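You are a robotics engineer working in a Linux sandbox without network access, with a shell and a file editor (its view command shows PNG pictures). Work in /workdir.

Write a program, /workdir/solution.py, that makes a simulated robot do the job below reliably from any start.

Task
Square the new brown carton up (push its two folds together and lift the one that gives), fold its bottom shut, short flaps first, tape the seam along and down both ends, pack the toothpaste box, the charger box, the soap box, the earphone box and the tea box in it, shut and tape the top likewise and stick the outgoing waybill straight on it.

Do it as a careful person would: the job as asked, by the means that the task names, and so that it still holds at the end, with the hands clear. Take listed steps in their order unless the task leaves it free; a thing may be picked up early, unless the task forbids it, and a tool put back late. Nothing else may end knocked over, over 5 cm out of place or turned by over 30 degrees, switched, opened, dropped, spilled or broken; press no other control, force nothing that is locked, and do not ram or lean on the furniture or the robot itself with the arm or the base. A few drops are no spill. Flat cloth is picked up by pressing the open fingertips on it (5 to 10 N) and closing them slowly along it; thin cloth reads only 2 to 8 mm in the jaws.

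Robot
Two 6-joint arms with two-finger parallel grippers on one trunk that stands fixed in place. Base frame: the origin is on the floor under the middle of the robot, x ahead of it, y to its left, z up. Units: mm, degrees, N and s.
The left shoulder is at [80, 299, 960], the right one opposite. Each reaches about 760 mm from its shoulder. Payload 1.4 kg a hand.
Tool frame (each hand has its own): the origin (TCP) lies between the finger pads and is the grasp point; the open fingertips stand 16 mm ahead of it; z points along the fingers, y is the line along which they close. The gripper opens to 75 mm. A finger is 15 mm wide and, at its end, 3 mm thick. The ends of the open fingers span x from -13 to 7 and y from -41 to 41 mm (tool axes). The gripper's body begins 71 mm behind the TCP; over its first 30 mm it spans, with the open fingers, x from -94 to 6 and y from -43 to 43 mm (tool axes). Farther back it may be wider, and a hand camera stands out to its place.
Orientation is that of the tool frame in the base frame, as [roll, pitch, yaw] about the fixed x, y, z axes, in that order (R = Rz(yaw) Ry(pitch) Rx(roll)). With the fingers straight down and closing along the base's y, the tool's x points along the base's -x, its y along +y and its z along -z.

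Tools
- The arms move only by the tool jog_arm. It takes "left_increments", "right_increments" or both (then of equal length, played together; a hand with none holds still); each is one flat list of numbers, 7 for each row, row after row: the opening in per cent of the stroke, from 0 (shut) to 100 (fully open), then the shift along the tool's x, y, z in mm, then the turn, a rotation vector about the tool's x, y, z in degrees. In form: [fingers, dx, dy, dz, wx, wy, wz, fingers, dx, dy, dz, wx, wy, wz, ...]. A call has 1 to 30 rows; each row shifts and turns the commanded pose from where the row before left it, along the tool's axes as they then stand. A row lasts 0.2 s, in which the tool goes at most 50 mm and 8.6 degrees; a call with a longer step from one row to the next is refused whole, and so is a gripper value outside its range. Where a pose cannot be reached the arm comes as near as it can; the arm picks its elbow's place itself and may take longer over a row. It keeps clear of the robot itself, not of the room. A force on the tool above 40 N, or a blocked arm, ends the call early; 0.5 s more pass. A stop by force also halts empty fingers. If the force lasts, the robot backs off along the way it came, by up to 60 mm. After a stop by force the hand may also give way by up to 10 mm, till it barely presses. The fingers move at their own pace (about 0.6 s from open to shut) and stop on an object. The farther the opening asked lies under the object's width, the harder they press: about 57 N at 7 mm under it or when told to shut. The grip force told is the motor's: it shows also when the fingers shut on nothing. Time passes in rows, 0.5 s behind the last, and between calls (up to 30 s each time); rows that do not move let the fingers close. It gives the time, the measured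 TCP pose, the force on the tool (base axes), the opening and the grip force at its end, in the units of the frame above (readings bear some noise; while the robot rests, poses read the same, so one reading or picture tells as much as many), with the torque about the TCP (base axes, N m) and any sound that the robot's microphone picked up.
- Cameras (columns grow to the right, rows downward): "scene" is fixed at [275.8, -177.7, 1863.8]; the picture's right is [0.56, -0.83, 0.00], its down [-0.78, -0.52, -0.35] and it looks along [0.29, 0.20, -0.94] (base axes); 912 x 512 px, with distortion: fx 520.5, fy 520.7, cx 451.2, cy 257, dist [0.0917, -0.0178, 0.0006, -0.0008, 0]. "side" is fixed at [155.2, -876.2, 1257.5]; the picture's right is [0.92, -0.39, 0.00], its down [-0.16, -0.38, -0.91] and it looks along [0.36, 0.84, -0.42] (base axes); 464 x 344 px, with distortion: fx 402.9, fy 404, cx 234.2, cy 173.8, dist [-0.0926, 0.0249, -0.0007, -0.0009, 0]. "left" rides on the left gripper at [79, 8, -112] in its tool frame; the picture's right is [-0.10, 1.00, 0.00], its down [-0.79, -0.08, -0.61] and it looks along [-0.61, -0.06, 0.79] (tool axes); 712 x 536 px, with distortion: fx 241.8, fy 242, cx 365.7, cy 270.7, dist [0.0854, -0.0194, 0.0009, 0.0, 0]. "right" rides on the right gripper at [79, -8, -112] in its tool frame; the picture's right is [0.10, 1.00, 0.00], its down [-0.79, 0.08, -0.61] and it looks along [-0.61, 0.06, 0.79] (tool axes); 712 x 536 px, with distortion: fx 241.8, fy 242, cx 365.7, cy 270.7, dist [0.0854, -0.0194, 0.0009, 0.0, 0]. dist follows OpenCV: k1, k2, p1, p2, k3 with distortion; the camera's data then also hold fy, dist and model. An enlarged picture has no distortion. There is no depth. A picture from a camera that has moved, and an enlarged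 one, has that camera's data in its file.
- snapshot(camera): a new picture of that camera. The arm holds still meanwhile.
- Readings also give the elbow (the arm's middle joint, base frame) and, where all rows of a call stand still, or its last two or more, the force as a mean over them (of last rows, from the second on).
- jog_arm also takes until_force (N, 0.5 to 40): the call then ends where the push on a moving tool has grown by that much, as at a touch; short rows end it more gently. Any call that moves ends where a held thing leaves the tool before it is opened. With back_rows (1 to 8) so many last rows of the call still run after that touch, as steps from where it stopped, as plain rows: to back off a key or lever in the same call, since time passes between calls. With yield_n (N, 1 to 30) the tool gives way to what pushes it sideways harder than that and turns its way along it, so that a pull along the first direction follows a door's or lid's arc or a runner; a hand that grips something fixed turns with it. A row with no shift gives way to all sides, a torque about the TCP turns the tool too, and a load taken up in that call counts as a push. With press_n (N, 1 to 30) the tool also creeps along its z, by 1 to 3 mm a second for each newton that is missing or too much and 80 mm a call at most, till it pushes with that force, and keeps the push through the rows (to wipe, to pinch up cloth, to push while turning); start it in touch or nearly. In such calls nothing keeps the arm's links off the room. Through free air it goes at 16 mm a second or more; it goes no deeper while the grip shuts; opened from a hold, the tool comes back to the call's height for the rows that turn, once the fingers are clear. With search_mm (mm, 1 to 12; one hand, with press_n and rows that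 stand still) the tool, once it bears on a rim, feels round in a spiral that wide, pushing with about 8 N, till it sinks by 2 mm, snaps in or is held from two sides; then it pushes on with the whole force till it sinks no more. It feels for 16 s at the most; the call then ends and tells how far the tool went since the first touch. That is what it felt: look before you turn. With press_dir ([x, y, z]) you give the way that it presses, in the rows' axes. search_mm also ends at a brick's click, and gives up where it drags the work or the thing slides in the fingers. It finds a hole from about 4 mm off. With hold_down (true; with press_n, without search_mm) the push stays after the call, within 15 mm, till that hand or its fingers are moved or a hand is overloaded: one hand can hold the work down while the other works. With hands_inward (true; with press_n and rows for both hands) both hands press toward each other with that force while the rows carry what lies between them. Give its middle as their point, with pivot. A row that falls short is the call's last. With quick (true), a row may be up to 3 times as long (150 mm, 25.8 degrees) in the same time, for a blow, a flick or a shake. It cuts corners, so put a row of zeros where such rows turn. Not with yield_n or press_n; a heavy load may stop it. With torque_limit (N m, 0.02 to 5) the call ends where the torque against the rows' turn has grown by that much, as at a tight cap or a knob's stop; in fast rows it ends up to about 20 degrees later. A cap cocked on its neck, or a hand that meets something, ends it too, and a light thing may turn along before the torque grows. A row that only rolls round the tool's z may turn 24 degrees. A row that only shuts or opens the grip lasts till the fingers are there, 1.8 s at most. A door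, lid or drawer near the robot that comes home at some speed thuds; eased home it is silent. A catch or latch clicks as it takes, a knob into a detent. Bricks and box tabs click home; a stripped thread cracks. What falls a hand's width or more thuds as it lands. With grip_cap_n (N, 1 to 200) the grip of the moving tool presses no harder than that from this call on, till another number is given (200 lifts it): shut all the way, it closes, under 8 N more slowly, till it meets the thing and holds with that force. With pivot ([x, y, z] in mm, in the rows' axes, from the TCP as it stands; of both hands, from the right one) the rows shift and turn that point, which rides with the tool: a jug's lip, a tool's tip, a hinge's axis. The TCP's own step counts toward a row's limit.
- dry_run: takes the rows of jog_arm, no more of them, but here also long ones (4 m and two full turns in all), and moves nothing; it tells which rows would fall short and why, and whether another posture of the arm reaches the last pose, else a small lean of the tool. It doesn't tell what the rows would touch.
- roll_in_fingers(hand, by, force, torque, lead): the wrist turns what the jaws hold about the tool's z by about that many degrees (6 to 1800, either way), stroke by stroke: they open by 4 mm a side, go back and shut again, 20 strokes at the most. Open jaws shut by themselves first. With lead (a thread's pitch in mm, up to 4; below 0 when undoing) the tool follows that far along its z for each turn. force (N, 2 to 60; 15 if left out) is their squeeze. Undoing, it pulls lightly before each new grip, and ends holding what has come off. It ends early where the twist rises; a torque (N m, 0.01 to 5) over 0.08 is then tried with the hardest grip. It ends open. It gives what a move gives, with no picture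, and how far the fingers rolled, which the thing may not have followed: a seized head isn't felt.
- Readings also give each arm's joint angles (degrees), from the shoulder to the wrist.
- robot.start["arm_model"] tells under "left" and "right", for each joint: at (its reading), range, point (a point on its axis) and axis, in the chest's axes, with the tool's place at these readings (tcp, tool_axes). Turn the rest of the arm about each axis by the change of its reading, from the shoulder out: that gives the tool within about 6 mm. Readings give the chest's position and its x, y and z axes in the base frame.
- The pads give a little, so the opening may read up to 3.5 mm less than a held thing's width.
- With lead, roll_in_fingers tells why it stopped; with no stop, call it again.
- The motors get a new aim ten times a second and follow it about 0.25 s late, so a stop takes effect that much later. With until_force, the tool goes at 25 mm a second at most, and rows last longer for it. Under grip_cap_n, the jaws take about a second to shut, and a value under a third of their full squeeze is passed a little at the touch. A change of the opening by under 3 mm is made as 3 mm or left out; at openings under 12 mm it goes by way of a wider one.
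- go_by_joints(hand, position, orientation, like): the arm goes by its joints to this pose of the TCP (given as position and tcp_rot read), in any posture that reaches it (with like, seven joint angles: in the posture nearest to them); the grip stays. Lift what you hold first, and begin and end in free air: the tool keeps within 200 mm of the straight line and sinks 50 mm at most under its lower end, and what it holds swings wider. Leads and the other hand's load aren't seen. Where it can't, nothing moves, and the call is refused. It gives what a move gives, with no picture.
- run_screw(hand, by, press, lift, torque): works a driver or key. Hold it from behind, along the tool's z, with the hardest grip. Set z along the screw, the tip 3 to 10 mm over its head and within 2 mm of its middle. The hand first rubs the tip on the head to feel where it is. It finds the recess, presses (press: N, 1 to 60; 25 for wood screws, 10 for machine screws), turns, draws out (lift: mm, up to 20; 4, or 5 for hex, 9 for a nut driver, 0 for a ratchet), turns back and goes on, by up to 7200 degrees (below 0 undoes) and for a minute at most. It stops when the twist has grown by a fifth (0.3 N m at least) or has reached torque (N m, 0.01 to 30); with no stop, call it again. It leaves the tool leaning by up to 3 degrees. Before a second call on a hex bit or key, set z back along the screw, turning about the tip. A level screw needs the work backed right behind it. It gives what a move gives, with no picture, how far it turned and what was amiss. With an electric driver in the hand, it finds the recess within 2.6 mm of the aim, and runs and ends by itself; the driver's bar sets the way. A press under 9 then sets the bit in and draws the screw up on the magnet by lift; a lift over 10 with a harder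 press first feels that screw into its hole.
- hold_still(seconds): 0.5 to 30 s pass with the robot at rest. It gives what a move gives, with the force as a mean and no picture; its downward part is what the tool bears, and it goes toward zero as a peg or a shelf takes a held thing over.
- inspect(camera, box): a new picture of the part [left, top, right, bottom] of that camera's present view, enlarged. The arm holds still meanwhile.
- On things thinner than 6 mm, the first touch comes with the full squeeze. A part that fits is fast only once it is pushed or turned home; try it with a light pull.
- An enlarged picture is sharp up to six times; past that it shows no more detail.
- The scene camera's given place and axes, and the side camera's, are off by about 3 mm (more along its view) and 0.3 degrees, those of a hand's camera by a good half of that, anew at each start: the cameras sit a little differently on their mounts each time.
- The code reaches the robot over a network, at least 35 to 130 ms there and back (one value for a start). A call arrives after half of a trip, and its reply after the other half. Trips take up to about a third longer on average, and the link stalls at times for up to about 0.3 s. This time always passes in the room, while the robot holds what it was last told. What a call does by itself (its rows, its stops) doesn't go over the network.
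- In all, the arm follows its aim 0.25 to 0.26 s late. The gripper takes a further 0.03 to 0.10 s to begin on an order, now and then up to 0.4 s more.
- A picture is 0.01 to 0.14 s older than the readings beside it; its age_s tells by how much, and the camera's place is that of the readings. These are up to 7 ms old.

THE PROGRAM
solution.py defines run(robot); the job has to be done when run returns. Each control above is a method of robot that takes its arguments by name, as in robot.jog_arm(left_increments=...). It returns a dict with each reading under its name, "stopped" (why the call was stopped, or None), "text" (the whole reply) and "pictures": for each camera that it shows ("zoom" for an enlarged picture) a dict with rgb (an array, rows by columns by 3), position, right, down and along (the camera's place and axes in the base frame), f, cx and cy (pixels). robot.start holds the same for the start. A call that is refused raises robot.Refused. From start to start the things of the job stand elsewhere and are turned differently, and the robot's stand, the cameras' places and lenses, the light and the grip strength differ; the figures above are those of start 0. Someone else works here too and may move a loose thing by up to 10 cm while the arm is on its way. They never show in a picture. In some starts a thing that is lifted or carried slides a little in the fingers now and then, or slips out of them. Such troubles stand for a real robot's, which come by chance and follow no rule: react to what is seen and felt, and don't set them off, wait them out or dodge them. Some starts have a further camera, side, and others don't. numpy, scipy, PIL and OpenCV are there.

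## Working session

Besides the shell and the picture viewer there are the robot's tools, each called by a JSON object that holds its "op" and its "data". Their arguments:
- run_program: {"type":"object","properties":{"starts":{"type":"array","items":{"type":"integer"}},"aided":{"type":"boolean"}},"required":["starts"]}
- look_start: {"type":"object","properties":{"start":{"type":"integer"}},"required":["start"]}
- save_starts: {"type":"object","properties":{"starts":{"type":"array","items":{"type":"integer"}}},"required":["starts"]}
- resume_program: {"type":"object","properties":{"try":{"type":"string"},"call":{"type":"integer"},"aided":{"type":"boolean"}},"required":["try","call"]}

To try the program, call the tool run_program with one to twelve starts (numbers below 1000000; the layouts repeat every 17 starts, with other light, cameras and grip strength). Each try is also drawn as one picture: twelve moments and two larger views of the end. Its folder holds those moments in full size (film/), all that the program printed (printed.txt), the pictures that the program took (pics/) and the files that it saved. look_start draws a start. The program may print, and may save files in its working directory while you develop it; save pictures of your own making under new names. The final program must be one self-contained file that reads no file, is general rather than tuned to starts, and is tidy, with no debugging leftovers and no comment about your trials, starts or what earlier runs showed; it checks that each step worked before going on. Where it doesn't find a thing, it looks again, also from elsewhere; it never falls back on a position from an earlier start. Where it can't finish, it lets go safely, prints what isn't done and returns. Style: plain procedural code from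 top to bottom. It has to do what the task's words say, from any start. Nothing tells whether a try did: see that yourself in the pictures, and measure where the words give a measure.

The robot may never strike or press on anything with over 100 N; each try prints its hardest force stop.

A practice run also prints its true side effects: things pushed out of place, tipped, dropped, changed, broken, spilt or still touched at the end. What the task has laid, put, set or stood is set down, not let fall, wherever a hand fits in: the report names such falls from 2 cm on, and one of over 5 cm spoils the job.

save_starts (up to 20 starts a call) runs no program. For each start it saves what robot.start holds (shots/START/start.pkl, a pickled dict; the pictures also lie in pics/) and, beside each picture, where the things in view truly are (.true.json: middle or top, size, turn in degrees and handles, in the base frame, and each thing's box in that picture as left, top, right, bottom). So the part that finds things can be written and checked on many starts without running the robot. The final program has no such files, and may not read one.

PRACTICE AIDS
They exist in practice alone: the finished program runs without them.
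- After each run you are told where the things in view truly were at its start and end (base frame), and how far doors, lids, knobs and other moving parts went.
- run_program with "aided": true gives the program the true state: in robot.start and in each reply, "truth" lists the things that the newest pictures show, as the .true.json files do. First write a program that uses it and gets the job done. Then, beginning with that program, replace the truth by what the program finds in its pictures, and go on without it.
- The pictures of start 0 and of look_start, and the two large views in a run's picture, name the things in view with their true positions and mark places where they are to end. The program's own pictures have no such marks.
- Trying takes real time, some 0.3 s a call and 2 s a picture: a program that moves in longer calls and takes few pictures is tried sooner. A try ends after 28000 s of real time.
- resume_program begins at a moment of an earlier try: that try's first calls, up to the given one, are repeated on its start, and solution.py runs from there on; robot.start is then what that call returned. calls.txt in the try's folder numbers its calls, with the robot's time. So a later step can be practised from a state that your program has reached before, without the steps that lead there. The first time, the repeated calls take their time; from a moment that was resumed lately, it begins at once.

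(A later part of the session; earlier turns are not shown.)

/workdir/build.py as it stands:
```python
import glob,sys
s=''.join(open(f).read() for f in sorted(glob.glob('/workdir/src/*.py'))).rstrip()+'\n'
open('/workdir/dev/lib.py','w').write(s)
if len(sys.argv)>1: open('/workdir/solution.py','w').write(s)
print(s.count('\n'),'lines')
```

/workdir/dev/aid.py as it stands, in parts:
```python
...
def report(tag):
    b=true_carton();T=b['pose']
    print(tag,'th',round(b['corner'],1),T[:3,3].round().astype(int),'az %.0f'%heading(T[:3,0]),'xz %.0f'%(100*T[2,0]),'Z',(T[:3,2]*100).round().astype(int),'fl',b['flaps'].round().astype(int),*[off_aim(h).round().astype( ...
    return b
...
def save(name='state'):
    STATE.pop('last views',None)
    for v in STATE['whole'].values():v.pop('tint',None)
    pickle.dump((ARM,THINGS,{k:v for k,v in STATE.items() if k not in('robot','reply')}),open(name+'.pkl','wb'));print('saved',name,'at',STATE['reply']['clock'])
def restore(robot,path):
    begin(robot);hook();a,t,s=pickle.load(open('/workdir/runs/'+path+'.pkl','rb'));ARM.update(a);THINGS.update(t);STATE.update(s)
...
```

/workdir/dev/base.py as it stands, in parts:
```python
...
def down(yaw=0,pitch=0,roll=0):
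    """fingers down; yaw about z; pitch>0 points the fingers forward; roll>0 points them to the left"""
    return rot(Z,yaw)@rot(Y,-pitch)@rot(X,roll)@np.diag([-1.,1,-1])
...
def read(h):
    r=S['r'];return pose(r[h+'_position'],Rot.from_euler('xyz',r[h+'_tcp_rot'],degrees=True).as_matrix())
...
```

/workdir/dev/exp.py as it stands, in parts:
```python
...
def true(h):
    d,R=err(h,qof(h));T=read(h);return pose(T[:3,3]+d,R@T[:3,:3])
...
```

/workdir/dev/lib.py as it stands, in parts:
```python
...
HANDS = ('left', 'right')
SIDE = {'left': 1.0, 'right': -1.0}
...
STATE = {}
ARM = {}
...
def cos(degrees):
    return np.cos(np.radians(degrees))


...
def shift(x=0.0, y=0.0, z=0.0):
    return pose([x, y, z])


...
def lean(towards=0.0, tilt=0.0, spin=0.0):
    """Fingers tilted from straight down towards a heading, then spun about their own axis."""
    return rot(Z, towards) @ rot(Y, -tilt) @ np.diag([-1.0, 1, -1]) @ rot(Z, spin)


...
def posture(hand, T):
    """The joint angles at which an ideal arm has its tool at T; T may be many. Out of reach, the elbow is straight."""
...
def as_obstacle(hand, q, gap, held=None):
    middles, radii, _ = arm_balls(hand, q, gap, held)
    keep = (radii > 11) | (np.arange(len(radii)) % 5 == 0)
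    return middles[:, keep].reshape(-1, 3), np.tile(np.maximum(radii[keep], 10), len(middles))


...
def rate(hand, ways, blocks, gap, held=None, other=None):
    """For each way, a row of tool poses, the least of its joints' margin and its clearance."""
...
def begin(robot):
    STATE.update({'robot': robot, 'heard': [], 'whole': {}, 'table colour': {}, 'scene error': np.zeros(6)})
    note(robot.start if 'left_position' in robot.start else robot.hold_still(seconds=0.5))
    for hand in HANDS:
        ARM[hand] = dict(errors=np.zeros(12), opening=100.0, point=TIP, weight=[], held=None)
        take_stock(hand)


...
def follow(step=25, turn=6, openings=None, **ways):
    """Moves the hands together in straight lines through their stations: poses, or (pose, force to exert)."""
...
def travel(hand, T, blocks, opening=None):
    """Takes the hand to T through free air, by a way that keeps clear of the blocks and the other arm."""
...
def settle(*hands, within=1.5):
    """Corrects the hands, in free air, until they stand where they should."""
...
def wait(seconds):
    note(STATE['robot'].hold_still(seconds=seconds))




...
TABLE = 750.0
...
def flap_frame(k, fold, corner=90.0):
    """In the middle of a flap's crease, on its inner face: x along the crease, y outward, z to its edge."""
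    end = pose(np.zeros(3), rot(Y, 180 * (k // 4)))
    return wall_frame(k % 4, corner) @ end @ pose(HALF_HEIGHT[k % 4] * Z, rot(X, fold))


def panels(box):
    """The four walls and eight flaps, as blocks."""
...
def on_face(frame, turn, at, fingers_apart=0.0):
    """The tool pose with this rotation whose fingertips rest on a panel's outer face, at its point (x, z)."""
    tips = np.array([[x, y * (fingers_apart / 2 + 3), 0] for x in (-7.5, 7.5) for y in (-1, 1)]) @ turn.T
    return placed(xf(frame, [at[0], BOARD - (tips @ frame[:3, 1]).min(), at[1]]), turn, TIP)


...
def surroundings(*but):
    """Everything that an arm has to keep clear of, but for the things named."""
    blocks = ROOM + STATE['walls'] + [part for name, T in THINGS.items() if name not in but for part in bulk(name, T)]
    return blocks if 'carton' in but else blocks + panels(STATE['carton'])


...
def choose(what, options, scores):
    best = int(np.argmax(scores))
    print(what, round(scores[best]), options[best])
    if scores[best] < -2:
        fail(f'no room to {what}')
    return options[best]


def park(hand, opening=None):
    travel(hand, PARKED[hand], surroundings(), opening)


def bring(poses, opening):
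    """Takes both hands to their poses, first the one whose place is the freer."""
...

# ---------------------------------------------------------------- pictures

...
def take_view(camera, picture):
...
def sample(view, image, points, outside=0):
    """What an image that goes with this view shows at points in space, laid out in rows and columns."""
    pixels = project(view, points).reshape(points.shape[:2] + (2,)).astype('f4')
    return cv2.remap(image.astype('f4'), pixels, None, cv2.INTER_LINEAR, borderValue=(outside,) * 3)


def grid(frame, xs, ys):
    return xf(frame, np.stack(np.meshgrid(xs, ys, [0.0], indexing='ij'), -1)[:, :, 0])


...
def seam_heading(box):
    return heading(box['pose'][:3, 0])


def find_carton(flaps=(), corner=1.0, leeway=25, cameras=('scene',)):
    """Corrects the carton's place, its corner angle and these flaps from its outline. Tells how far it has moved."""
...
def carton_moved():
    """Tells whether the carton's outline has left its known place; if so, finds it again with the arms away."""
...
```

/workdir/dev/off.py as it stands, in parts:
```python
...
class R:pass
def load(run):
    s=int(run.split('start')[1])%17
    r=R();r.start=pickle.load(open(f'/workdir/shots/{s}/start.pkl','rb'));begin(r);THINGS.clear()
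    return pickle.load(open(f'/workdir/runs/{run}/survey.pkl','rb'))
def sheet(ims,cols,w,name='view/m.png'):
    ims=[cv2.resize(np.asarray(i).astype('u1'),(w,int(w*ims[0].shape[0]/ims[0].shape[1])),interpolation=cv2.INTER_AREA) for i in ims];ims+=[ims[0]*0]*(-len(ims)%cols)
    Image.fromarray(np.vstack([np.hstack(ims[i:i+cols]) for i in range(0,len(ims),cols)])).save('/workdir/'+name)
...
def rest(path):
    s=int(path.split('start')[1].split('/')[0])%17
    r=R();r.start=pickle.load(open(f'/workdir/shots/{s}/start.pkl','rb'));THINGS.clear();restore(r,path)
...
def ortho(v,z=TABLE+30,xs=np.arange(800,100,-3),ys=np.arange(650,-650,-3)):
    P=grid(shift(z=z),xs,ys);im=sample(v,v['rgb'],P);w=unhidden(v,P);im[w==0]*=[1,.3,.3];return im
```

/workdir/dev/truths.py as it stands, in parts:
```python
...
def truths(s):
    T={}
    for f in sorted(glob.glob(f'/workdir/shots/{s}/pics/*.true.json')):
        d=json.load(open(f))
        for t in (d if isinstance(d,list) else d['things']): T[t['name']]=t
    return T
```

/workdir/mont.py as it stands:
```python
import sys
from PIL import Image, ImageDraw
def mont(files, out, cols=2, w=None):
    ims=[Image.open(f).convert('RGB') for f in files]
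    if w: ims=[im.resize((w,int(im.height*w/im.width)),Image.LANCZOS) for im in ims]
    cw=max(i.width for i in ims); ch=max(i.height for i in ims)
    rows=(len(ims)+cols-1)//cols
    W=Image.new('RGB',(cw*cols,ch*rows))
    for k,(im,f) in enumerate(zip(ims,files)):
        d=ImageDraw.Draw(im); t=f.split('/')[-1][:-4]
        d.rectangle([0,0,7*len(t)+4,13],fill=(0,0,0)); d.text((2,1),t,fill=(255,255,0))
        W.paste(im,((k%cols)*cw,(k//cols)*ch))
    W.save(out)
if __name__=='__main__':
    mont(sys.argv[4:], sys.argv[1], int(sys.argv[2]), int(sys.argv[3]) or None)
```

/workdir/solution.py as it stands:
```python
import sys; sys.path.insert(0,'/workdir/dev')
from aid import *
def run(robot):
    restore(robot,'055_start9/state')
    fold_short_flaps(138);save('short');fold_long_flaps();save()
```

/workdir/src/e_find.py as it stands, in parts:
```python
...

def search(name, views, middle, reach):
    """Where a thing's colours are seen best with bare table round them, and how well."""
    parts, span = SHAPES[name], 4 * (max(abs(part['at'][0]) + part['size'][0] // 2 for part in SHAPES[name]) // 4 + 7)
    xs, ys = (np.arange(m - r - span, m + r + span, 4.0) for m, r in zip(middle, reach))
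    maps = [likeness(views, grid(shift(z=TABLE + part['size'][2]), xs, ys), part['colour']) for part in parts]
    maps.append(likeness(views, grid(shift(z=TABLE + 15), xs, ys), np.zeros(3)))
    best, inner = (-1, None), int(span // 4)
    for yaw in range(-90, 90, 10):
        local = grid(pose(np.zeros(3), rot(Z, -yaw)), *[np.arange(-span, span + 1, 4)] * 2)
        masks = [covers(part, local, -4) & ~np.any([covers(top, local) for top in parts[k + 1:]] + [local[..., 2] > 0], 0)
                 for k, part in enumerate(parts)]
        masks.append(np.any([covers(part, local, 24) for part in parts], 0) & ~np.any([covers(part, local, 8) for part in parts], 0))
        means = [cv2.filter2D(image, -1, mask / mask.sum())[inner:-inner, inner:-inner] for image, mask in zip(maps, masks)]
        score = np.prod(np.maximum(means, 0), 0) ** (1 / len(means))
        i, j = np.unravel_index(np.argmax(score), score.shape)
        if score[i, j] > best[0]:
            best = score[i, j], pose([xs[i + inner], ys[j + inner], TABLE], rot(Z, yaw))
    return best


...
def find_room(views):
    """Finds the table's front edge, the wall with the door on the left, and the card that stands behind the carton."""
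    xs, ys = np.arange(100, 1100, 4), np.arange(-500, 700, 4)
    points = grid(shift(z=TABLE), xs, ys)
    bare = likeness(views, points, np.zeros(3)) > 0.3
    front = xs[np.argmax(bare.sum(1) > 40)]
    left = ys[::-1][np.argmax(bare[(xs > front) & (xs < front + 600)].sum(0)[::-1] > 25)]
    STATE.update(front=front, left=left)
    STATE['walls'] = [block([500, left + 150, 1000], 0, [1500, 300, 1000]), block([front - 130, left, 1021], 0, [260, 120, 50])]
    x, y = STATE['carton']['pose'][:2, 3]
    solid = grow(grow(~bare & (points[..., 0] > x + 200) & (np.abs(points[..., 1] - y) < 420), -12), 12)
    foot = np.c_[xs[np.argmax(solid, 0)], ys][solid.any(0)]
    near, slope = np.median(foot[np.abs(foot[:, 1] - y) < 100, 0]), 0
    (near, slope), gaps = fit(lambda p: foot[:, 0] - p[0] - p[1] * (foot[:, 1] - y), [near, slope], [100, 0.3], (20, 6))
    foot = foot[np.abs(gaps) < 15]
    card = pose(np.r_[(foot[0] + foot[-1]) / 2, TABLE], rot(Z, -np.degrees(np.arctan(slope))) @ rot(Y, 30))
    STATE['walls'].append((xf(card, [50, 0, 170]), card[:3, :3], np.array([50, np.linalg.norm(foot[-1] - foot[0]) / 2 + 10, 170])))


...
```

{"op": "resume_program", "data": {"try": "055_start9", "call": 189, "aided": true}}

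```text
start 9: the program ran to its end; ended at 361 s after 59 calls; force stops 0; side effects: none; picture: runs/058_start9/film.png
truly, at the start (base frame, mm): new brown carton middle [302.0, 110.0, 752.0], turned -77.0 degrees; toothpaste box middle [207.0, 385.0, 767.0], turned 70.0 degrees; new brown carton inside top [259.0, 100.0, 828.0], turned -77.0 degrees; charger box middle [523.0, 171.0, 767.0], turned -101.0 degrees; soap box middle [308.0, 459.0, 765.0], turned -104.0 degrees; earphone box middle [311.0, 332.0, 764.0], turned 179.0 degrees; tea box middle [420.0, 348.0, 770.0], turned 105.0 degrees; outgoing waybill middle [217.0, -445.0, 825.0], turned -86.0 degrees; new brown carton back bottom flap middle [249.0, -56.0, 761.0], turned to 0.0 degrees (shut 90.0, open 0.0); new brown carton back wall middle [335.0, -36.0, 761.0], turned to 178.0 degrees (shut 90.0, open 0.0); new brown carton right bottom flap middle [260.0, -89.0, 754.0], turned to -0.0 degrees (shut 90.0, open 0.0); new brown carton right wall middle [343.0, -71.0, 754.0], turned to 2.0 degrees (shut 90.0, open 0.0); new brown carton back top flap middle [422.0, -17.0, 761.0], turned to 0.0 degrees (shut 90.0, open 0.0); new brown carton front bottom flap middle [216.0, 90.0, 752.0], turned to 0.0 degrees (shut 90.0, open 0.0); new brown carton right top flap middle [426.0, -52.0, 754.0], turned to -0.0 degrees (shut 90.0, open 0.0); new brown carton left bottom flap middle [212.0, 126.0, 758.0], turned to 0.0 degrees (shut 90.0, open 0.0)
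truly, at the end (base frame, mm): new brown carton middle [305.0, -56.0, 876.0], turned -50.0 degrees; toothpaste box middle [207.0, 385.0, 767.0], turned 70.0 degrees; new brown carton inside top [363.0, -6.0, 921.0], turned -50.0 degrees; charger box middle [523.0, 171.0, 767.0], turned -101.0 degrees; soap box middle [308.0, 459.0, 765.0], turned -104.0 degrees; earphone box middle [311.0, 332.0, 764.0], turned 179.0 degrees; tea box middle [420.0, 348.0, 770.0], turned 105.0 degrees; outgoing waybill middle [217.0, -445.0, 825.0], turned -86.0 degrees; new brown carton left bottom flap middle [298.0, 71.0, 960.0], turned to 14.3 degrees (shut 90.0, open 0.0); new brown carton front bottom flap middle [305.0, -55.0, 965.0], turned to 1.4 degrees (shut 90.0, open 0.0); label feeder middle [253.0, -442.0, 787.0], turned -86.0 degrees; new brown carton left wall middle [292.0, 78.0, 876.0], turned to 88.7 degrees (shut 90.0, open 0.0); blue tape gun middle [340.0, -265.0, 779.0], turned 1.0 degrees; new brown carton right bottom flap middle [430.0, -85.0, 960.0], turned to 14.6 degrees (shut 90.0, open 0.0); new brown carton left top flap middle [293.0, 78.0, 792.0], turned to 1.1 degrees (shut 90.0, open 0.0); new brown carton right wall middle [437.0, -93.0, 876.0], turned to 88.7 degrees (shut 90.0, open 0.0)
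truly, parts that move: new brown carton back bottom flap turns from 90 (shut) to 0 (open) degrees: 0 at the start, -0.4 to 2.7 on the way, 1.4 at the end; new brown carton back wall turns from 90 (shut) to 0 (open) degrees: 178 at the start, 90.3 to 178 on the way, 91.3 at the end; new brown carton right bottom flap turns from 90 (shut) to 0 (open) degrees: -0 at the start, -0 to 33.2 on the way, 14.6 at the end; new brown carton right wall turns from 90 (shut) to 0 (open) degrees: 2 at the start, 2 to 89.7 on the way, 88.7 at the end; new brown carton back top flap turns from 90 (shut) to 0 (open) degrees: 0 at the start, 0 to 0.8 on the way, 0.7 at the end; new brown carton front bottom flap turns from 90 (shut) to 0 (open) degrees: 0 at the start, -1 to 2.7 on the way, 1.4 at the end; new brown carton right top flap turns from 90 (shut) to 0 (open) degrees: -0 at the start, -0 to 0.1 on the way, 0.1 at the end; new brown carton left bottom flap turns from 90 (shut) to 0 (open) degrees: 0 at the start, 0 to 32 on the way, 14.3 at the end
fold the flaps 18 (np.int64(122), np.int64(66))
at 0 th 84.7 [385 -12 876] az 110 xz 0 Z [  0   0 100] fl [2 2 1 1 1 0 0 0] [-3  2 -2] [-2 -2  0] give 3 6
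at 25 th 84.8 [384 -13 876] az 110 xz 0 Z [  0   0 100] fl [16 15  1  1  1  0  0  0] [-4  6 -4] [ 0 -6 -2] give 17 16
at 55 th 84.8 [384 -13 876] az 110 xz 0 Z [  0   0 100] fl [25 24  0  0  1  0  0  0] [-11  30 -13] [  3 -28  -7] give 38 37
at 90 th 84.8 [384 -13 876] az 110 xz 0 Z [  0   0 100] fl [32 31  0  0  1  0  0  0] [-23  48 -10] [  6 -48  -5] give 39 48
at 114 th 84.8 [387 -12 876] az 110 xz 0 Z [  0   0 100] fl [31 33  0  0  1  0  0  0] [-20  50   6] [ 10 -50   5] give 46 51
at 138 th 84.8 [400  -8 875] az 110 xz 0 Z [  0   0 100] fl [29 31  0  0  1  0  0  0] [-6 47 22] [ 21 -40  20] give 52 60
  found [367.7 -50.  108.8  83.5  74.7  64.7   0.5  -1.2] 160 0.79
rest th 83.6 [376 -44 876] az 109 xz -0 Z [  0   0 100] fl [14 15 -1  0  1  0  0  0] [-3  0  1] [-5  1  1] give 4 3
saved short at 320.8
fold the flaps 24 (np.int64(212), np.int64(120))
at 0 th 83.5 [376 -44 877] az 109 xz 0 Z [  0   0 100] fl [14 15 -1  0  1  0  0  1] [ 1  0 -3] [-1 -2 -3] give 5 3
at 20 th 85.7 [377 -42 876] az 107 xz 0 Z [  0   0 100] fl [14 15  2  2  1  0  0  1] [17  8 -3] [-10  -6  -5] give 30 19
at 45 th 88.4 [384 -40 876] az 104 xz -0 Z [  0   0 100] fl [14 15  2  2  1  0 -2  1] [39 14  2] [-20 -10  -2] give 63 30
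at 70 th 89.6 [387 -40 876] az 103 xz -0 Z [  0   0 100] fl [14 15  3  3  1  0 -3  1] [57 18 13] [-31 -13  -2] give 94 38
at 90 th 89.6 [392 -39 876] az 103 xz -0 Z [  0   0 100] fl [14 15  3  3  1  0 -6  1] [70 22 21] [-40 -14 -10] give 118 47
  found [364.4 -20.5 112.5  87.5  62.2  54.9  31.7  53.7] 160 0.18
rest th 88.7 [364  -7 876] az 130 xz -0 Z [  0   0 100] fl [14 15  1  3  1  0 -6  1] [-2  0  0] [-6  1  1] give 4 1
saved state at 359.9
```

```bash
cd /workdir && ls runs/057_start9 runs/057_start9/film runs/057_start9/pics; cat runs/032_start16/solution.py; cat runs/032_start16/printed.txt | cut -c1-200; cat runs/031_start16/printed.txt | cut -c1-200; python3 mont.py view/m.png 3 500 runs/057_start9/b_scene.png runs/057_start9/film/*1[01]*
```

```text
runs/057_start9:
b_scene.png
calls.txt
film
film.png
pics
printed.txt
solution.py
state.pkl

runs/057_start9/film:
00_279s.png
01_297s.png
02_298s.png
03_298s.png
04_314s.png
05_318s.png
06_330s.png
07_349s.png
08_349s.png
09_349s.png
10_350s.png
11_350s.png

runs/057_start9/pics:
227_zoom.json
227_zoom.png
230_scene.json
230_scene.png
231_side.json
231_side.png
237_zoom.json
237_zoom.png
238_scene.json
238_scene.png
239_side.json
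239_side.png
245_zoom.json
245_zoom.png
247_scene.json
247_scene.png
248_side.json
248_side.png
254_zoom.json
254_zoom.png
255_scene.json
255_scene.png
256_side.json
256_side.png
257_scene.json
257_scene.png
258_zoom.json
258_zoom.png
import sys; sys.path.insert(0,'/workdir/dev')
from exp import *
def run(robot):
    resume(robot)
    T,th,fl=report('free');m=midof(T,th)[:2]
    park('right',0)
    C=lambda t,lift:tipped(m*(1-t)+np.array([475,80])*t,45*t,90,lift,th)@flap_pinch(0,th,0,30,-1,0)
    travel('left',C(0,0)@pose([0,0,-55]),45);go(v=15,left=C(0,0));grip('left',0,4)
    go(v=15,w=5,left=[C(0,35),C(.5,35),C(1,35)]);go(v=6,left=C(1,2));grip('left',45,3);go(v=20,left=C(1,2)@pose([0,0,-55]))
    T,th,fl=report('turned');K={'left':1,'right':0};R={'left':lean(285,50,0),'right':lean(60,50,0)}
    def at(p,F=0,r=55):
        o={}
        for h in HANDS:
            W=T@flap_frame(K[h],th,p);o[h]=push(h,on_face(W,R[h],r),-F*W[:3,1])
        return o
    for h in HANDS:travel(h,on_face(T@flap_frame(K[h],th,-20),R[h],55),0)
    def sweep(a,b,F):
        way=[at(p,F) for p in np.linspace(a,b,4)[1:]]
        move(v=10,**{h:[w[h] for w in way] for h in HANDS});report('p%d F%d'%(b,F))
    sweep(-20,0,0);sweep(0,20,4);sweep(20,50,8);shots('a',[475,80,900],220,('side','scene'));sweep(50,90,10);sweep(90,90,14)
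    shots('b',[475,80,900],220,('side','scene'))
    note(robot.hold_still(seconds=10));report('held');sweep(90,60,3);sweep(60,15,0)
free th 87.4 mid [398.    7.5 873.9] X [   3.   -0. -100.] Y [ -1. 100.  -0.] fl [-1. -1. 95. 95. nan nan nan  1.] lF[ 1.  0. -1.] rF[ 0.  1. -0.]
turned th 87.4 mid [468.1  72.8 875.9] X [   0.   -0. -100.] Y [-69.  72.  -0.] fl [-0. -1. 89. 89. -1. nan nan nan] lF[-3.  3. -4.] rF[ 2. -0.  0.]
p0 F0 th 87.4 mid [468.   73.  875.9] X [   0.    0. -100.] Y [-69.  72.   0.] fl [-0. -1. 89. 89. nan  1. nan nan] lF[9. 1. 2.] rF[-4. -4. -2.]
p20 F4 th 87.4 mid [463.5  70.7 875.9] X [   0.    0. -100.] Y [-70.  72.   0.] fl [12. 10. 89. 89. -0. nan nan nan] lF[12.  4.  4.] rF[-6. -7.  0.]
p50 F8 th 87.4 mid [462.8  70.  875.7] X [   0.   -0. -100.] Y [-70.  72.  -0.] fl [40. 39. 89. 89.  1. nan nan nan] lF[8. 4. 6.] rF[-6. -6.  5.]
p90 F10 th 87.4 mid [463.   70.3 875.4] X [  -0.   -0. -100.] Y [-70.  72.  -0.] fl [90. 90. 90. 90.  1. nan nan nan] lF[ 5. -0.  9.] rF[-1. -1.  9.]
p90 F14 th 87.4 mid [463.   70.3 875.4] X [  -0.   -0. -100.] Y [-70.  72.  -0.] fl [90. 90. 90. 90.  1. nan nan nan] lF[ 4. -0. 12.] rF[-1. -1. 13.]
held th 87.4 mid [462.9  70.3 875.4] X [  -0.   -0. -100.] Y [-70.  72.  -0.] fl [90. 90. 90. 90.  1. nan nan nan] lF[ 3. -0. 12.] rF[-1. -1. 13.]
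p60 F3 th 87.4 mid [463.3  70.4 875.5] X [  -0.   -0. -100.] Y [-70.  72.  -0.] fl [69. 65. 90. 90.  0. nan nan nan] lF[-7.  1. -2.] rF[5. 3. 1.]
p15 F0 th 87.4 mid [463.9  71.2 875.6] X [   0.   -0. -100.] Y [-70.  72.  -0.] fl [53. 53. 90. 90.  0. nan nan nan] lF[-8.  0. -3.] rF[4. 2. 2.]
free th 87.0 mid [395.2   8.7 874. ] X [   3.    0. -100.] Y [ -1. 100.   0.] fl [-1. -1. 60. 62. nan nan nan  0.] lF[ 0.  0. -1.] rF[ 0.  1. -0.]
p30 F0 th 87.0 mid [395.2   8.7 874. ] X [   3.    0. -100.] Y [ -1. 100.   0.] fl [-1. -1. 60. 62. nan nan nan  0.] lF[-0.  0. -2.] rF[ 2.  2. -2.]
p120 F8 th 87.4 mid [395.2   8.9 873.8] X [   2.    0. -100.] Y [ -1. 100.   0.] fl [ -2.  nan 129. 134.  nan  nan  -0.   0.] lF[-0. -2.  4.] rF[1. 3. 4.]
p135 F8 th 87.5 mid [395.4   8.9 873.8] X [   2.    0. -100.] Y [ -1. 100.   0.] fl [ -2.  nan 148. 147.  nan  nan  -0.   0.] lF[ 1. -4.  6.] rF[0. 5. 7.]
p150 F8 th 87.5 mid [399.3   8.9 873.7] X [   2.   -0. -100.] Y [ -1. 100.  -0.] fl [ -2.  nan 146. 145.  nan  nan  -0.   0.] lF[ 1. -8.  7.] rF[2. 8. 9.]
p40 F0 th 87.4 mid [397.5   8.  873.9] X [   3.   -0. -100.] Y [ -1. 100.  -0.] fl [-2. -1. 84. 91. nan nan nan  0.] lF[-0. -0. -3.] rF[ 4.  3. -1.]
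later th 87.4 mid [397.5   8.  873.9] X [   3.   -0. -100.] Y [ -1. 100.  -0.] fl [-2. -1. 84. 91. nan nan nan  0.] lF[-0. -1. -2.] rF[ 1.  1. -1.]
p135 F8 th 87.5 mid [397.9   8.1 873.8] X [   2.    0. -100.] Y [ -1. 100.   0.] fl [ -2.  nan 148. 148.  nan  nan   0.   1.] lF[-1. -6.  9.] rF[1. 6. 6.]
held th 87.5 mid [397.9   8.  873.8] X [   2.    0. -100.] Y [ -1. 100.   0.] fl [ -1.  nan 148. 147.  nan  nan   0.   1.] lF[-0. -5.  7.] rF[1. 6. 7.]
p40 F0 th 87.4 mid [398.    7.5 873.9] X [   3.   -0. -100.] Y [ -1. 100.  -0.] fl [-1. -1. 95. 95. nan nan nan  1.] lF[ 1. -1. -2.] rF[ 2.  2. -3.]
later th 87.4 mid [398.    7.5 873.9] X [   3.   -0. -100.] Y [ -1. 100.  -0.] fl [-1. -1. 95. 95. nan nan nan  1.] lF[ 1. -1. -2.] rF[ 0.  1. -2.]
```

```bash
cd /workdir
cat > src/h_flaps.py <<'EOF'


# ---------------------------------------------------------------- folding the flaps

SHORT_FOLDS = [(0, 0), (15, 4), (35, 7), (65, 8), (90, 8), (110, 8), (128, 8)]
LONG_FOLDS = [(0, 0), (12, 6), (30, 10), (60, 11), (90, 14)]


def with_folds(box, flaps, fold):
    folds = box['flaps'].copy()
    folds[list(flaps)] = fold
    return {**box, 'flaps': folds}


def on_flap(k, turn, fold, force=0, reach=56, aside=0):
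    """The station at which the shut fingers push on a flap that is folded thus."""
    box = STATE['carton']
    frame = box['pose'] @ flap_frame(k, fold, box['corner'])
    return on_face(frame, turn, (aside, reach)), -force * frame[:3, 1]


def best_pair(what, ways, scores, gap):
    """Of each hand's ways, the two that score best together without the hands meeting."""
    rights = np.argsort(-scores['right'])[:40]
    pairs, joint = [], []
    for left in np.argsort(-scores['left'])[:12]:
        other = as_obstacle('left', posture('left', ways['left'][left]), gap)
        apart = rate('right', ways['right'][rights], [], gap, None, other) + 10
        pairs += [(left, right) for right in rights]
        joint += list(np.minimum(np.minimum(apart, scores['right'][rights]), scores['left'][left]) + 0.1 * scores['left'][left])
    return dict(zip(HANDS, choose(what, pairs, joint)))


def folding_turns(flaps, turns, folds, aside=0, blocks=()):
    """How each hand is best turned to take its flap through these angles."""
    ways = {hand: np.array([[on_flap(flaps[hand], turn, fold, aside=aside * SIDE[hand])[0] for fold in folds] for turn in turns[hand]])
            for hand in HANDS}
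    states = [surroundings('carton') + panels(with_folds(STATE['carton'], flaps.values(), max(fold, 0))) for fold in folds]
    scores = {hand: np.min([rate(hand, ways[hand][:, k:k + 1], state, 0) for k, state in enumerate(states)], 0) for hand in HANDS}
    scores['left'] = np.minimum(scores['left'], rate('left', ways['left'][:, 2:3], blocks, 0) + 10)
    return {hand: turns[hand][k] for hand, k in best_pair('fold the flaps', ways, scores, 0).items()}


def off_flap(k, turn, last, aside=0):
    """The stations by which the fingers let a flap spring back and leave it."""
    return [on_flap(k, turn, last - 20, 4, aside=aside), on_flap(k, turn, 0.55 * last, aside=aside),
            shift(z=35) @ on_flap(k, turn, 0.3 * last, aside=aside)[0]]


def fold_short_flaps(packed):
    """Bends both short flaps far in, so that they stay down. In the packed carton the left one cannot be: it is held."""
    box, seam, aside = STATE['carton'], seam_heading(STATE['carton']), 25 * packed
    turns = {hand: [lean(seam + 180 * (hand == 'left') + off, tilt, spin) for off in range(-60, 61, 15) for tilt in (15, 25, 35, 45)
                    for spin in range(-60, 61, 20)] for hand in HANDS}
    sweep = [panels(with_folds(box, [2], fold))[6] for fold in (30, 60, 90)] * packed
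    turn = folding_turns({'left': 0, 'right': 1}, turns, (-22, 40, 90, 135), aside, sweep)
    ways = {hand: [on_flap(k, turn[hand], *station, aside=aside * SIDE[hand]) for station in [(-22, 0)] + SHORT_FOLDS] for k, hand in enumerate(HANDS)}
    bring({hand: way[0][0] for hand, way in ways.items()}, 0)
    if carton_moved():
        return fold_short_flaps(packed)
    if packed:
        ways['left'][-2:] = [on_flap(0, turn['left'], 98, 11, aside=aside)]
    follow(10, **ways)
    report('short')
    wait(12)
    follow(12, **{hand: off_flap(k, turn[hand], 128, aside * SIDE[hand]) for k, hand in enumerate(HANDS) if k or not packed})
    STATE['carton'] = with_folds(box, (0, 1), 90)
    if not packed:
        for hand in HANDS:
            park(hand)
        find_carton((2, 3), corner=4)
    report('short rest')


def fold_long_flaps(packed):
    """Folds the near long flap and then the far one; the other hand keeps the light carton from sliding."""
    box, seam = STATE['carton'], seam_heading(STATE['carton'])
    near = box['pose'][:3, 1]
    turns = {hand: [lean(seam + 90 * SIDE[hand] + off, tilt, spin) for off in range(-90, 91, 15) for tilt in (30, 40, 50, 60)
                    for spin in range(-60, 61, 30)] for hand in HANDS}
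    turn = folding_turns({'left': 3, 'right': 2}, turns, (-20, 40, 90))
    if packed:
        travel('right', on_flap(2, turn['right'], -20)[0], surroundings(), 0)
        settle('right')
        anchor = [(ARM['left']['aim'], 0.5 * force * cos(fold) * near - 13 * Z) for fold, force in LONG_FOLDS]
    else:
        bring({'left': on_flap(3, turn['left'], -20)[0], 'right': on_flap(2, turn['right'], -20)[0]}, 0)
        if carton_moved():
            return fold_long_flaps(packed)
        anchor = [on_flap(3, turn['left'], 0, force * cos(fold), 16) for fold, force in LONG_FOLDS]
    for a, station in zip(anchor, LONG_FOLDS):
        follow(10, left=a, right=on_flap(2, turn['right'], *station))
        report('near %d' % station[0])
    STATE['carton'] = with_folds(box, [2], 90)
    if packed:
        follow(15, left=[ARM['left']['aim'], shift(z=60) @ ARM['left']['aim']])
        travel('left', on_flap(3, turn['left'], -20)[0], surroundings())
    else:
        follow(15, left=[shift(*-12 * near) @ ARM['left']['aim'], on_flap(3, turn['left'], -15)])
    settle('left')
    for fold, force in LONG_FOLDS:
        follow(10, left=on_flap(3, turn['left'], fold, force), right=(ARM['right']['aim'], -0.7 * force * cos(fold) * near - 15 * Z))
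        report('far %d' % fold)
    wait(10)
    follow(12, left=off_flap(3, turn['left'], 90), right=off_flap(2, turn['right'], 90))
    STATE['carton'] = with_folds(box, (2, 3), 53)
    for hand in HANDS:
        park(hand)
    find_carton((2, 3), corner=4)
    report('long rest')
EOF
python3 build.py; cat > solution.py <<'EOF'
import sys; sys.path.insert(0,'/workdir/dev')
from aid import *
def run(robot):
    restore(robot,'055_start9/state')
    fold_short_flaps(False);save('short');fold_long_flaps(False);save()
EOF
```

```text
1341 lines
```

{"op": "resume_program", "data": {"try": "055_start9", "call": 189, "aided": true}}

```text
start 9: the program ran to its end; ended at 366 s after 63 calls; force stops 0; side effects: none; picture: runs/059_start9/film.png
truly, at the start (base frame, mm): new brown carton middle [302.0, 110.0, 752.0], turned -77.0 degrees; toothpaste box middle [207.0, 385.0, 767.0], turned 70.0 degrees; new brown carton inside top [259.0, 100.0, 828.0], turned -77.0 degrees; charger box middle [523.0, 171.0, 767.0], turned -101.0 degrees; soap box middle [308.0, 459.0, 765.0], turned -104.0 degrees; earphone box middle [311.0, 332.0, 764.0], turned 179.0 degrees; tea box middle [420.0, 348.0, 770.0], turned 105.0 degrees; outgoing waybill middle [217.0, -445.0, 825.0], turned -86.0 degrees; new brown carton back bottom flap middle [249.0, -56.0, 761.0], turned to 0.0 degrees (shut 90.0, open 0.0); new brown carton back wall middle [335.0, -36.0, 761.0], turned to 178.0 degrees (shut 90.0, open 0.0); new brown carton right bottom flap middle [260.0, -89.0, 754.0], turned to -0.0 degrees (shut 90.0, open 0.0); new brown carton right wall middle [343.0, -71.0, 754.0], turned to 2.0 degrees (shut 90.0, open 0.0); new brown carton back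 top flap middle [422.0, -17.0, 761.0], turned to 0.0 degrees (shut 90.0, open 0.0); new brown carton front bottom flap middle [216.0, 90.0, 752.0], turned to 0.0 degrees (shut 90.0, open 0.0); new brown carton right top flap middle [426.0, -52.0, 754.0], turned to -0.0 degrees (shut 90.0, open 0.0); new brown carton left bottom flap middle [212.0, 126.0, 758.0], turned to 0.0 degrees (shut 90.0, open 0.0)
truly, at the end (base frame, mm): new brown carton middle [329.0, -43.0, 876.0], turned -66.0 degrees; toothpaste box middle [207.0, 385.0, 767.0], turned 70.0 degrees; new brown carton inside top [399.0, -11.0, 921.0], turned -66.0 degrees; charger box middle [523.0, 171.0, 767.0], turned -101.0 degrees; soap box middle [308.0, 459.0, 765.0], turned -104.0 degrees; earphone box middle [311.0, 332.0, 764.0], turned 179.0 degrees; tea box middle [420.0, 348.0, 770.0], turned 105.0 degrees; outgoing waybill middle [217.0, -445.0, 825.0], turned -86.0 degrees; label feeder middle [253.0, -442.0, 787.0], turned -86.0 degrees; blue tape gun middle [340.0, -265.0, 779.0], turned 1.0 degrees; new brown carton left wall middle [355.0, 88.0, 876.0], turned to 87.4 degrees (shut 90.0, open 0.0); new brown carton front bottom flap middle [357.0, -30.0, 950.0], turned to 53.4 degrees (shut 90.0, open 0.0); new brown carton left bottom flap middle [369.0, 53.0, 918.0], turned to 98.1 degrees (shut 90.0, open 0.0); new brown carton right bottom flap middle [432.0, -81.0, 922.0], turned to 92.1 degrees (shut 90.0, open 0.0); new brown carton right wall middle [446.0, -116.0, 876.0], turned to 87.4 degrees (shut 90.0, open 0.0); door lever middle [-11.0, 572.0, 1021.0], turned to -0.0 degrees (shut 0.0, open 40.0)
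truly, parts that move: new brown carton back bottom flap turns from 90 (shut) to 0 (open) degrees: 0 at the start, -1.5 to 89.5 on the way, 52.5 at the end; new brown carton back wall turns from 90 (shut) to 0 (open) degrees: 178 at the start, 92.4 to 178 on the way, 92.6 at the end; new brown carton right bottom flap turns from 90 (shut) to 0 (open) degrees: -0 at the start, -0 to 151.7 on the way, 92.1 at the end; new brown carton right wall turns from 90 (shut) to 0 (open) degrees: 2 at the start, 2 to 87.6 on the way, 87.4 at the end; new brown carton back top flap turns from 90 (shut) to 0 (open) degrees: 0 at the start, -0.4 to 0.2 on the way, -0 at the end; new brown carton front bottom flap turns from 90 (shut) to 0 (open) degrees: 0 at the start, -1.5 to 90.6 on the way, 53.4 at the end; new brown carton right top flap turns from 90 (shut) to 0 (open) degrees: -0 at the start, -0 to 0.1 on the way, 0.1 at the end; new brown carton left bottom flap turns from 90 (shut) to 0 (open) degrees: 0 at the start, 0 to 161.3 on the way, 98.1 at the end
fold the flaps 18 (np.int64(122), np.int64(66))
short th 87.4 [386 -12 876] az 114 xz 0 Z [  0   0 100] fl [160 150  -2  13   1   0   0   0] [-15  24 -19] [-11 -23 -18] give 28 25
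  found [379.  -16.7 114.3  86.9  -1.8  -0.3] 160 0.89
short rest th 87.6 [386 -11 876] az 114 xz 0 Z [  1   0 100] fl [98 92 -2 13  1  0  0  0] [-4  0  1] [-5  2  1] give 2 4
saved short at 319.4
fold the flaps 32 (np.int64(245), np.int64(164))
near 0 th 87.4 [382 -12 876] az 115 xz 0 Z [  0   0 100] fl [98 92  1  3  1  0  0  0] [4 1 2] [-5 -3 -2] give 4 6
near 12 th 87.4 [381 -13 876] az 117 xz 0 Z [  0   0 100] fl [98 92 14  8  1  0  0  0] [-7 -3  1] [ 2 -4 -1] give 31 32
near 30 th 87.4 [381 -13 876] az 117 xz 0 Z [  0   0 100] fl [98 92 36  8  1  0  0  0] [-9 -4  1] [ 1 -5 -9] give 48 45
near 60 th 87.5 [380 -14 876] az 117 xz -0 Z [ -1   0 100] fl [98 92 72  7  1  0  0  0] [-8 -4  1] [ -7  -7 -15] give 28 28
near 90 th 87.4 [379 -15 876] az 117 xz 0 Z [  0   0 100] fl [98 92 90  4  1  0  3  0] [-1 -2  1] [-18 -10  -6] give 2 72
far 0 th 87.4 [381 -14 876] az 117 xz -0 Z [  0   0 100] fl [98 92 90  1  1  0  1  0] [2 2 0] [-16  -9  -6] give 7 78
far 12 th 87.4 [382 -13 876] az 117 xz 0 Z [  0   0 100] fl [98 92 90 12  1  0  0  0] [-4 -1 -3] [-14  -9  -6] give 35 65
far 30 th 87.4 [383 -13 876] az 117 xz 0 Z [  0   0 100] fl [98 92 90 44  1  0  0  0] [-17  -4  -4] [-13  -9  -6] give 47 60
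far 60 th 87.4 [383 -12 875] az 117 xz 0 Z [  0   0 100] fl [98 92 90 85  1  0 -1  0] [-31   4 -27] [-13  -8  -6] give 30 66
far 90 th 87.4 [384 -12 875] az 117 xz -0 Z [  0   0 100] fl [99 92 91 90  1  0 -1  0] [-26  11  -9] [-15  -7  -6] give 61 79
  found [390.9 -19.5 114.4  88.   56.   52.2] 160 0.9
long rest th 87.4 [400 -14 875] az 114 xz -0 Z [  0   0 100] fl [98 92 53 90  1  0 -1  0] [-3  0  0] [-5  1  2] give 3 3
saved state at 365.5
```

```bash
cd /workdir
python3 - <<'EOF'
s=open('src/h_flaps.py').read()
s=s.replace("(110, 8), (128, 8)]","(108, 8), (122, 8)]").replace("[(0, 0), (12, 6), (30, 10), (60, 11), (90, 14)]","[(0, 0), (12, 6), (30, 9), (55, 9), (75, 10), (90, 13)]")
s=s.replace("reach=56","reach=54").replace("(-22, 40, 90, 135)","(-22, 40, 90, 145)").replace("turn[hand], 128,","turn[hand], 122,")
open('src/h_flaps.py','w').write(s)
s=open('src/e_find.py').read()
s=s.replace("def search(name, views, middle, reach):","def search(name, views, middle, reach, yaws=range(-90, 90, 10)):")
s=s.replace("    for yaw in range(-90, 90, 10):\n        local","    for yaw in yaws:\n        local")
s=s.replace("""    x, y = STATE['carton']['pose'][:2, 3]
    solid""","""    STATE['bare'] = points, bare
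    x, y = STATE['carton']['pose'][:2, 3]
    solid""")
open('src/e_find.py','w').write(s)
EOF
python3 build.py; python3 cn.py 059_start9 state; cat cn.py; cat runs/037_start16/solution.py; cat runs/037_start16/printed.txt | cut -c1-150 | tail -32;  cat runs/038_start16/printed.txt | cut -c1-150
cat > t12.py <<'EOF'
import sys; sys.path.insert(0,'/workdir/dev')
from off import *
ims=[]
for run in('055_start9','055_start0'):
    rest(run+'/surveyed');close,wide=STATE['views'];find_room(wide+close)
    P,b=STATE['bare'];ims.append(np.dstack([b[::-1,::-1]*255]*3));print(STATE['front'],STATE['left'])
    ims.append(cv2.resize(ortho(wide[0],TABLE,np.arange(1100,100,-4),np.arange(700,-500,-4)),b.shape[::-1]))
sheet(ims,4,350)
EOF
python3 t12.py
```

```text
1342 lines
['249 365.5 s jog_arm', '250 365.6 s inspect', '251 365.9 s snapshot']
# cn.py RUN NAME -> number of the last call before that saved state
import sys,re
run,name=sys.argv[1:3]
t=float(re.findall(r'saved %s at ([\d.]+)'%name,open(f'/workdir/runs/{run}/printed.txt').read())[-1])
L=[l.split() for l in open(f'/workdir/runs/{run}/calls.txt')]
print([' '.join(l) for l in L if abs(float(l[1])-t)<0.45])
import sys; sys.path.insert(0,'/workdir/dev')
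from aid import *
def run(robot):
    resume(robot);exp.S['r']=STATE['reply']
    T,th,fl=report('free');m=exp.midof(T,th)[:2];az=heading(T[:3,1]);D=rot(Z,az);O=np.r_[m,929]
    H=grasp(20,1,42);hold_gun(H)
    R=lean(az+180,40);p=O+D@[45,0,0]
    ARM['left'].update(sent=exp.push('left',exp.tip(p,R),[0,0,-15]),opening=55,force=np.array([0,0,-15.]))
    ARM['right']['sent']=exp.with_gun(gun_at(m,929,az,-170,-45,0),H)
    def roller(): return D.T@(xf(where('right')@inv(H),ROLLER)-O)
    def show(tag):
        G=where('right')@inv(H);print(tag,roller(),(D.T@G[:3,0]*100).round(),ARM['right']['trim'],STATE['heard']);STATE['heard'].clear()
    def check():
        report('');g=gun_truth();G=where('right')@inv(H)
        if g:print('   true-model',D.T@(g['centre']-xf(G,[93.9,16.4,0])),g['tilt'])
    def step(s,z,a,n=None,F=0,gain=0.8):
        n=None if n is None else D@unit(np.array([n[0],0,n[1]],float))
        follow(8,3,right=(gun_at(m,929,az,s,z,a,5)@H,np.zeros(3) if n is None else F*n));trim('right',n,gain);show('%d %d'%(s,z))
    step(-145,-50,0);settle('right');show('settled')
    step(-123,-50,0,(1,0),3);step(-123,-50,0,(1,0),5);w=roller()[0]
    for z in(-30,-10):step(w,z,0,(1,0),5)
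    for z in(2,8,14,20,26):
        step(w,z,0,(1,0),4,0.5)
        if roller()[0]>w+7:break
    shots('a',[520,10,930],110,('side',))
    step(w+20,z,0,None,0,0)
    step(w+22,14,2,(0,-1),4,0.5);step(w+26,14,2,(0,-1),8,0.5);top=roller()[2]
    if abs(top-14)<8 and roller()[0]>w+10:
        for s in(-75,-55,-35):step(s,top,(s+115)/5,(0,-1),8)
    check();shots('b',[520,10,930],110,('side','scene'));save()
free th 87.4 mid [464.6  72.1 875.2] X [  -0.    0. -100.] Y [-70.  72.   0.] fl [90. 90. 90. 90. nan nan  0. nan] []
-145 -50 [-139.2   15.8  -60.8] [   2.    3. -100.] [ 0.2 -0.3 -0.5 -1.1  0.7 -0.1] []
settled [-147.5    2.4  -46.4] [  -1.   -1. -100.] [ 0.3  0.3 -0.7 -1.8  0.8 -0.2] []
-123 -50 [-123.1    6.5  -53.8] [   2.    0. -100.] [ 0.6  0.  -1.  -1.6  1.1 -0.9] []
-123 -50 [-120.3    6.7  -54. ] [   2.    1. -100.] [ 0.9 -0.3 -1.  -1.6  1.1 -1.5] []
-120 -30 [-120.2    8.2  -34.2] [  -0.    2. -100.] [ 0.7 -0.5 -0.9 -2.2  0.6 -1.2] ['heard: rip']
-120 -10 [-120.2    5.9  -12.2] [  -1.    1. -100.] [ 0.4 -0.4 -1.1 -2.4 -0.1 -0.9] []
-120 2 [-120.9    3.5    6.4] [  -1.   -1. -100.] [ 0.2 -0.2 -1.  -2.4 -0.5 -0.8] ['heard: rip']
-120 8 [-81.8   2.2  20.7] [   7.   -2. -100.] [ 2.1 -1.7  1.6 -3.4  4.  -1.5] ['heard: rip']
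-100 8 [-96.8  -5.7  22.1] [  -3.   -5. -100.] [ 2.1 -1.7  1.6 -3.4  4.  -1.5] []
-98 14 [-97.8  -0.3  19.9] [  -8.   -2. -100.] [ 1.1 -0.7 -0.2 -1.7  2.5 -0.9] []
-94 14 [-98.2   3.5  17.7] [  -8.   -1. -100.] [ 0.6 -0.  -1.4 -0.7  1.3 -0.2] []
-75 17 [-86.7   6.4  18. ] [-17.   1. -99.] [ 0.6  0.1 -1.6 -0.6 -0.1  0.8] []
-55 17 [-56.6  10.4  18.4] [-21.   1. -98.] [ 0.7  0.5 -1.8 -1.2  0.   1.1] ['heard: rip']
-35 17 [-32.9   9.2  18. ] [-27.   1. -96.] [ 0.7  0.9 -1.9 -1.7  0.   0.8] ['heard: rip']
 th 87.4 mid [465.4  72.8 875.2] X [  -0.    0. -100.] Y [-70.  72.   0.] fl [90. 90. 90. 90. nan nan  0. nan] []
   true-model [-2.1 -6.4 -1.6] 91
free th 87.4 mid [465.4  72.8 875.2] X [  -0.    0. -100.] Y [-70.  72.   0.] fl [90. 90. 90. 90. nan nan  0. nan] []
left off th 87.4 mid [465.6  72.9 875.3] X [  -0.    0. -100.] Y [-70.  72.   1.] fl [90. 90. 90. 90. nan nan  0. nan] []
cut short: stopped in row 16 (left hand): the arm was blocked; the commanded pose is now the measured one
-5 19 [-4.7  2.5 18.8] [-41.  -0. -91.] [ 0.8  0.6 -1.7 -1.6  0.2  0.6] ['heard: rip, rip']
25 19 [27.3  2.  18.6] [-51.  -1. -86.] [ 0.8  0.8 -2.1 -0.8  0.7  0.6] ['heard: rip']
55 19 [60.1  0.5 18.7] [-61.  -1. -79.] [ 0.6  0.6 -2.1  0.1  0.7  0.6] ['heard: rip']
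85 19 [88.1 -3.6 17.7] [-69.  -2. -72.] [ 0.8  0.2 -2.2  1.9  0.7  0.6] ['heard: rip']
 th 87.4 mid [464.6  71.9 875.1] X [  -0.    0. -100.] Y [-70.  72.   0.] fl [90. 90. 90. 90. nan nan nan nan] []
   true-model [-2.1 -7.1 -2.9] 92
100 19 [106.6  -2.8  20.7] [-73.  -3. -68.] [ 0.7  0.6 -3.2  3.8  1.1  0.9] []
110 19 [114.8   2.   19.7] [-74.  -2. -67.] [ 0.5  0.7 -3.7  4.8  1.1  1.1] []
118 19 [118.6   2.5  21.7] [-74.  -1. -67.] [ 0.5  1.  -4.4  5.7  1.3  1.4] []
126 19 [126.1   2.2  21.4] [-74.  -1. -67.] [ 0.5  1.2 -5.1  6.6  1.4  1.7] []
cut short: ['right hand out of reach, approached as far as the arm can: row 1 (row 1: the arm would meet the other arm; short by 6.0 mm and 0.0 degree
134 19 [129.8   3.8  21.1] [-74.  -0. -67.] [0. 0. 0. 0. 0. 0.] []
cut short: ['right hand out of reach, approached as far as the arm can: row 1 (row 1: the arm would meet the other arm; short by 9.0 mm and 1.0 degree
142 19 [130.3   3.9  21.7] [-74.  -0. -67.] [0. 0. 0. 0. 0. 0.] []
 th 87.4 mid [464.6  72.  875.5] X [  -0.    0. -100.] Y [-70.  72.   0.] fl [90. 90. 90. nan nan nan  0. nan] []
   true-model [-0.7 -7.6 -4.6] 91
125 -15 [129.7  -4.4   6.5] [-75.  -3. -66.] [-0.2  0.3  0.9  1.8 -1.1  0.9] []
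124 -30 [120.1  -2.7  -1.3] [-78.  -3. -63.] [-0.3  0.7  1.6  3.6 -2.1  3.3] ['heard: rip']
122 -45 [119.8  -6.   -3.9] [-79.  -4. -62.] [-0.6  1.4  2.9  5.4 -3.1  6.6] []
121 -55 [122.3 -10.1  -7.5] [-78.  -6. -62.] [-0.9  2.6  3.7  7.  -3.6  7. ] []
 th 87.4 mid [473.6  65.3 875.5] X [   0.   -0. -100.] Y [-70.  72.  -0.] fl [90. 90. 90. nan nan nan  0. nan] []
   true-model [ 1.  -4.2  1.4] 94Traceback (most recent call last):
  File "/workdir/t12.py", line 5, in <module>
    rest(run+'/surveyed');close,wide=STATE['views'];find_room(wide+close)
                                     ~~~~~^^^^^^^^^
KeyError: 'views'
```

View /workdir/view/m.png

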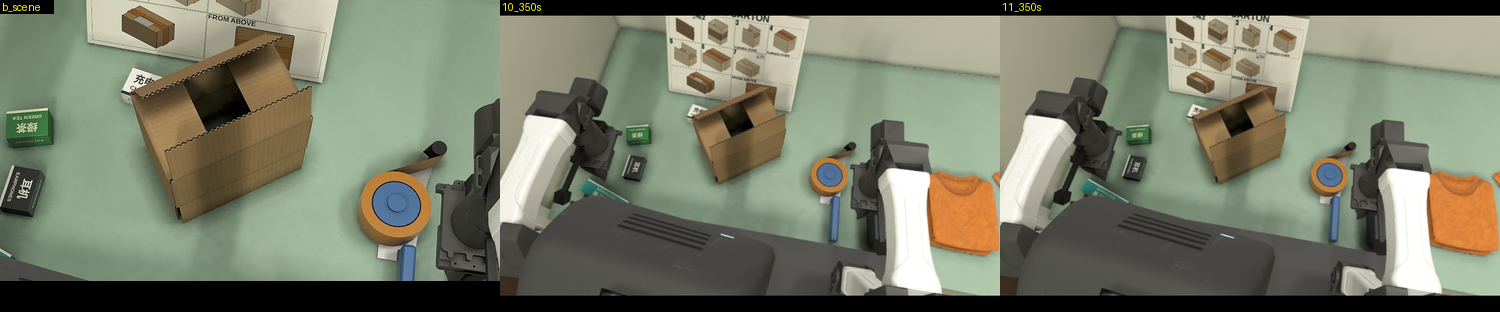

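```bash
cd /workdir && cat > t12.py <<'EOF'
import sys; sys.path.insert(0,'/workdir/dev')
from off import *
import json,glob
ims=[];names=set()
for s in range(17):
    r=R();r.start=pickle.load(open(f'/workdir/shots/{s}/start.pkl','rb'));begin(r)
    tr={}
    for f in glob.glob(f'shots/{s}/pics/*.true.json'):
        j=json.load(open(f));j=j if isinstance(j,list) else j.get('things',j)
        for t in j: tr[t['name']]=t
    names|=set(tr)
    v=take_view('scene',r.start['pictures']['scene'])
    im=sample(v,v['rgb'],grid(shift(z=TABLE),np.arange(850,100,-4),np.arange(600,-800,-4))).astype('u1').copy()
    for y in(0,-200,-400,-600):cv2.line(im,((600-y)//4,0),((600-y)//4,8),(255,0,0),1)
    for x in(200,400,600):cv2.line(im,(340,(850-x)//4),(350,(850-x)//4),(255,0,0),1)
    cv2.putText(im,str(s),(3,15),0,.5,(255,255,0));ims.append(im)
    g=lambda n:np.r_[tr[n]['centre'][:2],tr[n]['yaw']].round().astype(int) if n in tr else None
    print(s,g('blue tape gun'),g('label feeder'),g('outgoing waybill'),g('new brown carton'))
print([n for n in names if 'carton' not in n])
sheet(ims,4,350)
EOF
python3 t12.py
```

```text
0 None None [ 545 -448  -69] [505  99 -68]
1 [ 524 -218   -2] None [ 537 -392  -95] None
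2 None None [ 380 -389  -87] None
3 [ 448 -284   11] [ 347 -492  -94] [ 311 -490  -94] [364  23 -71]
4 None None [ 386 -434  -78] [405  90 -77]
5 None None [ 340 -455  -90] [350  60 -90]
6 [ 480 -325   -3] [ 389 -490  -83] [ 353 -494  -83] [407  63 -73]
7 None None [ 471 -422 -103] [351 118 -98]
8 None None [ 274 -367  -85] [ 366  127 -100]
9 None None [ 217 -445  -86] [302 110 -77]
10 None None [ 457 -440  -91] [478 118 -89]
11 None None [ 359 -446  -64] [ 408   67 -105]
12 None None [ 390 -505  -90] [400  10 -90]
13 None None [ 379 -427  -78] [381 122 -77]
14 None None [ 390 -405  -90] [400 110 -90]
15 None None [ 456 -478  -85] [382  56 -83]
16 None None [ 490 -405  -90] [500 110 -90]
['toothpaste box', 'soap box', 'tea box', 'earphone box', 'outgoing waybill', 'door lever', 'charger box', 'label feeder', 'blue tape gun']
```

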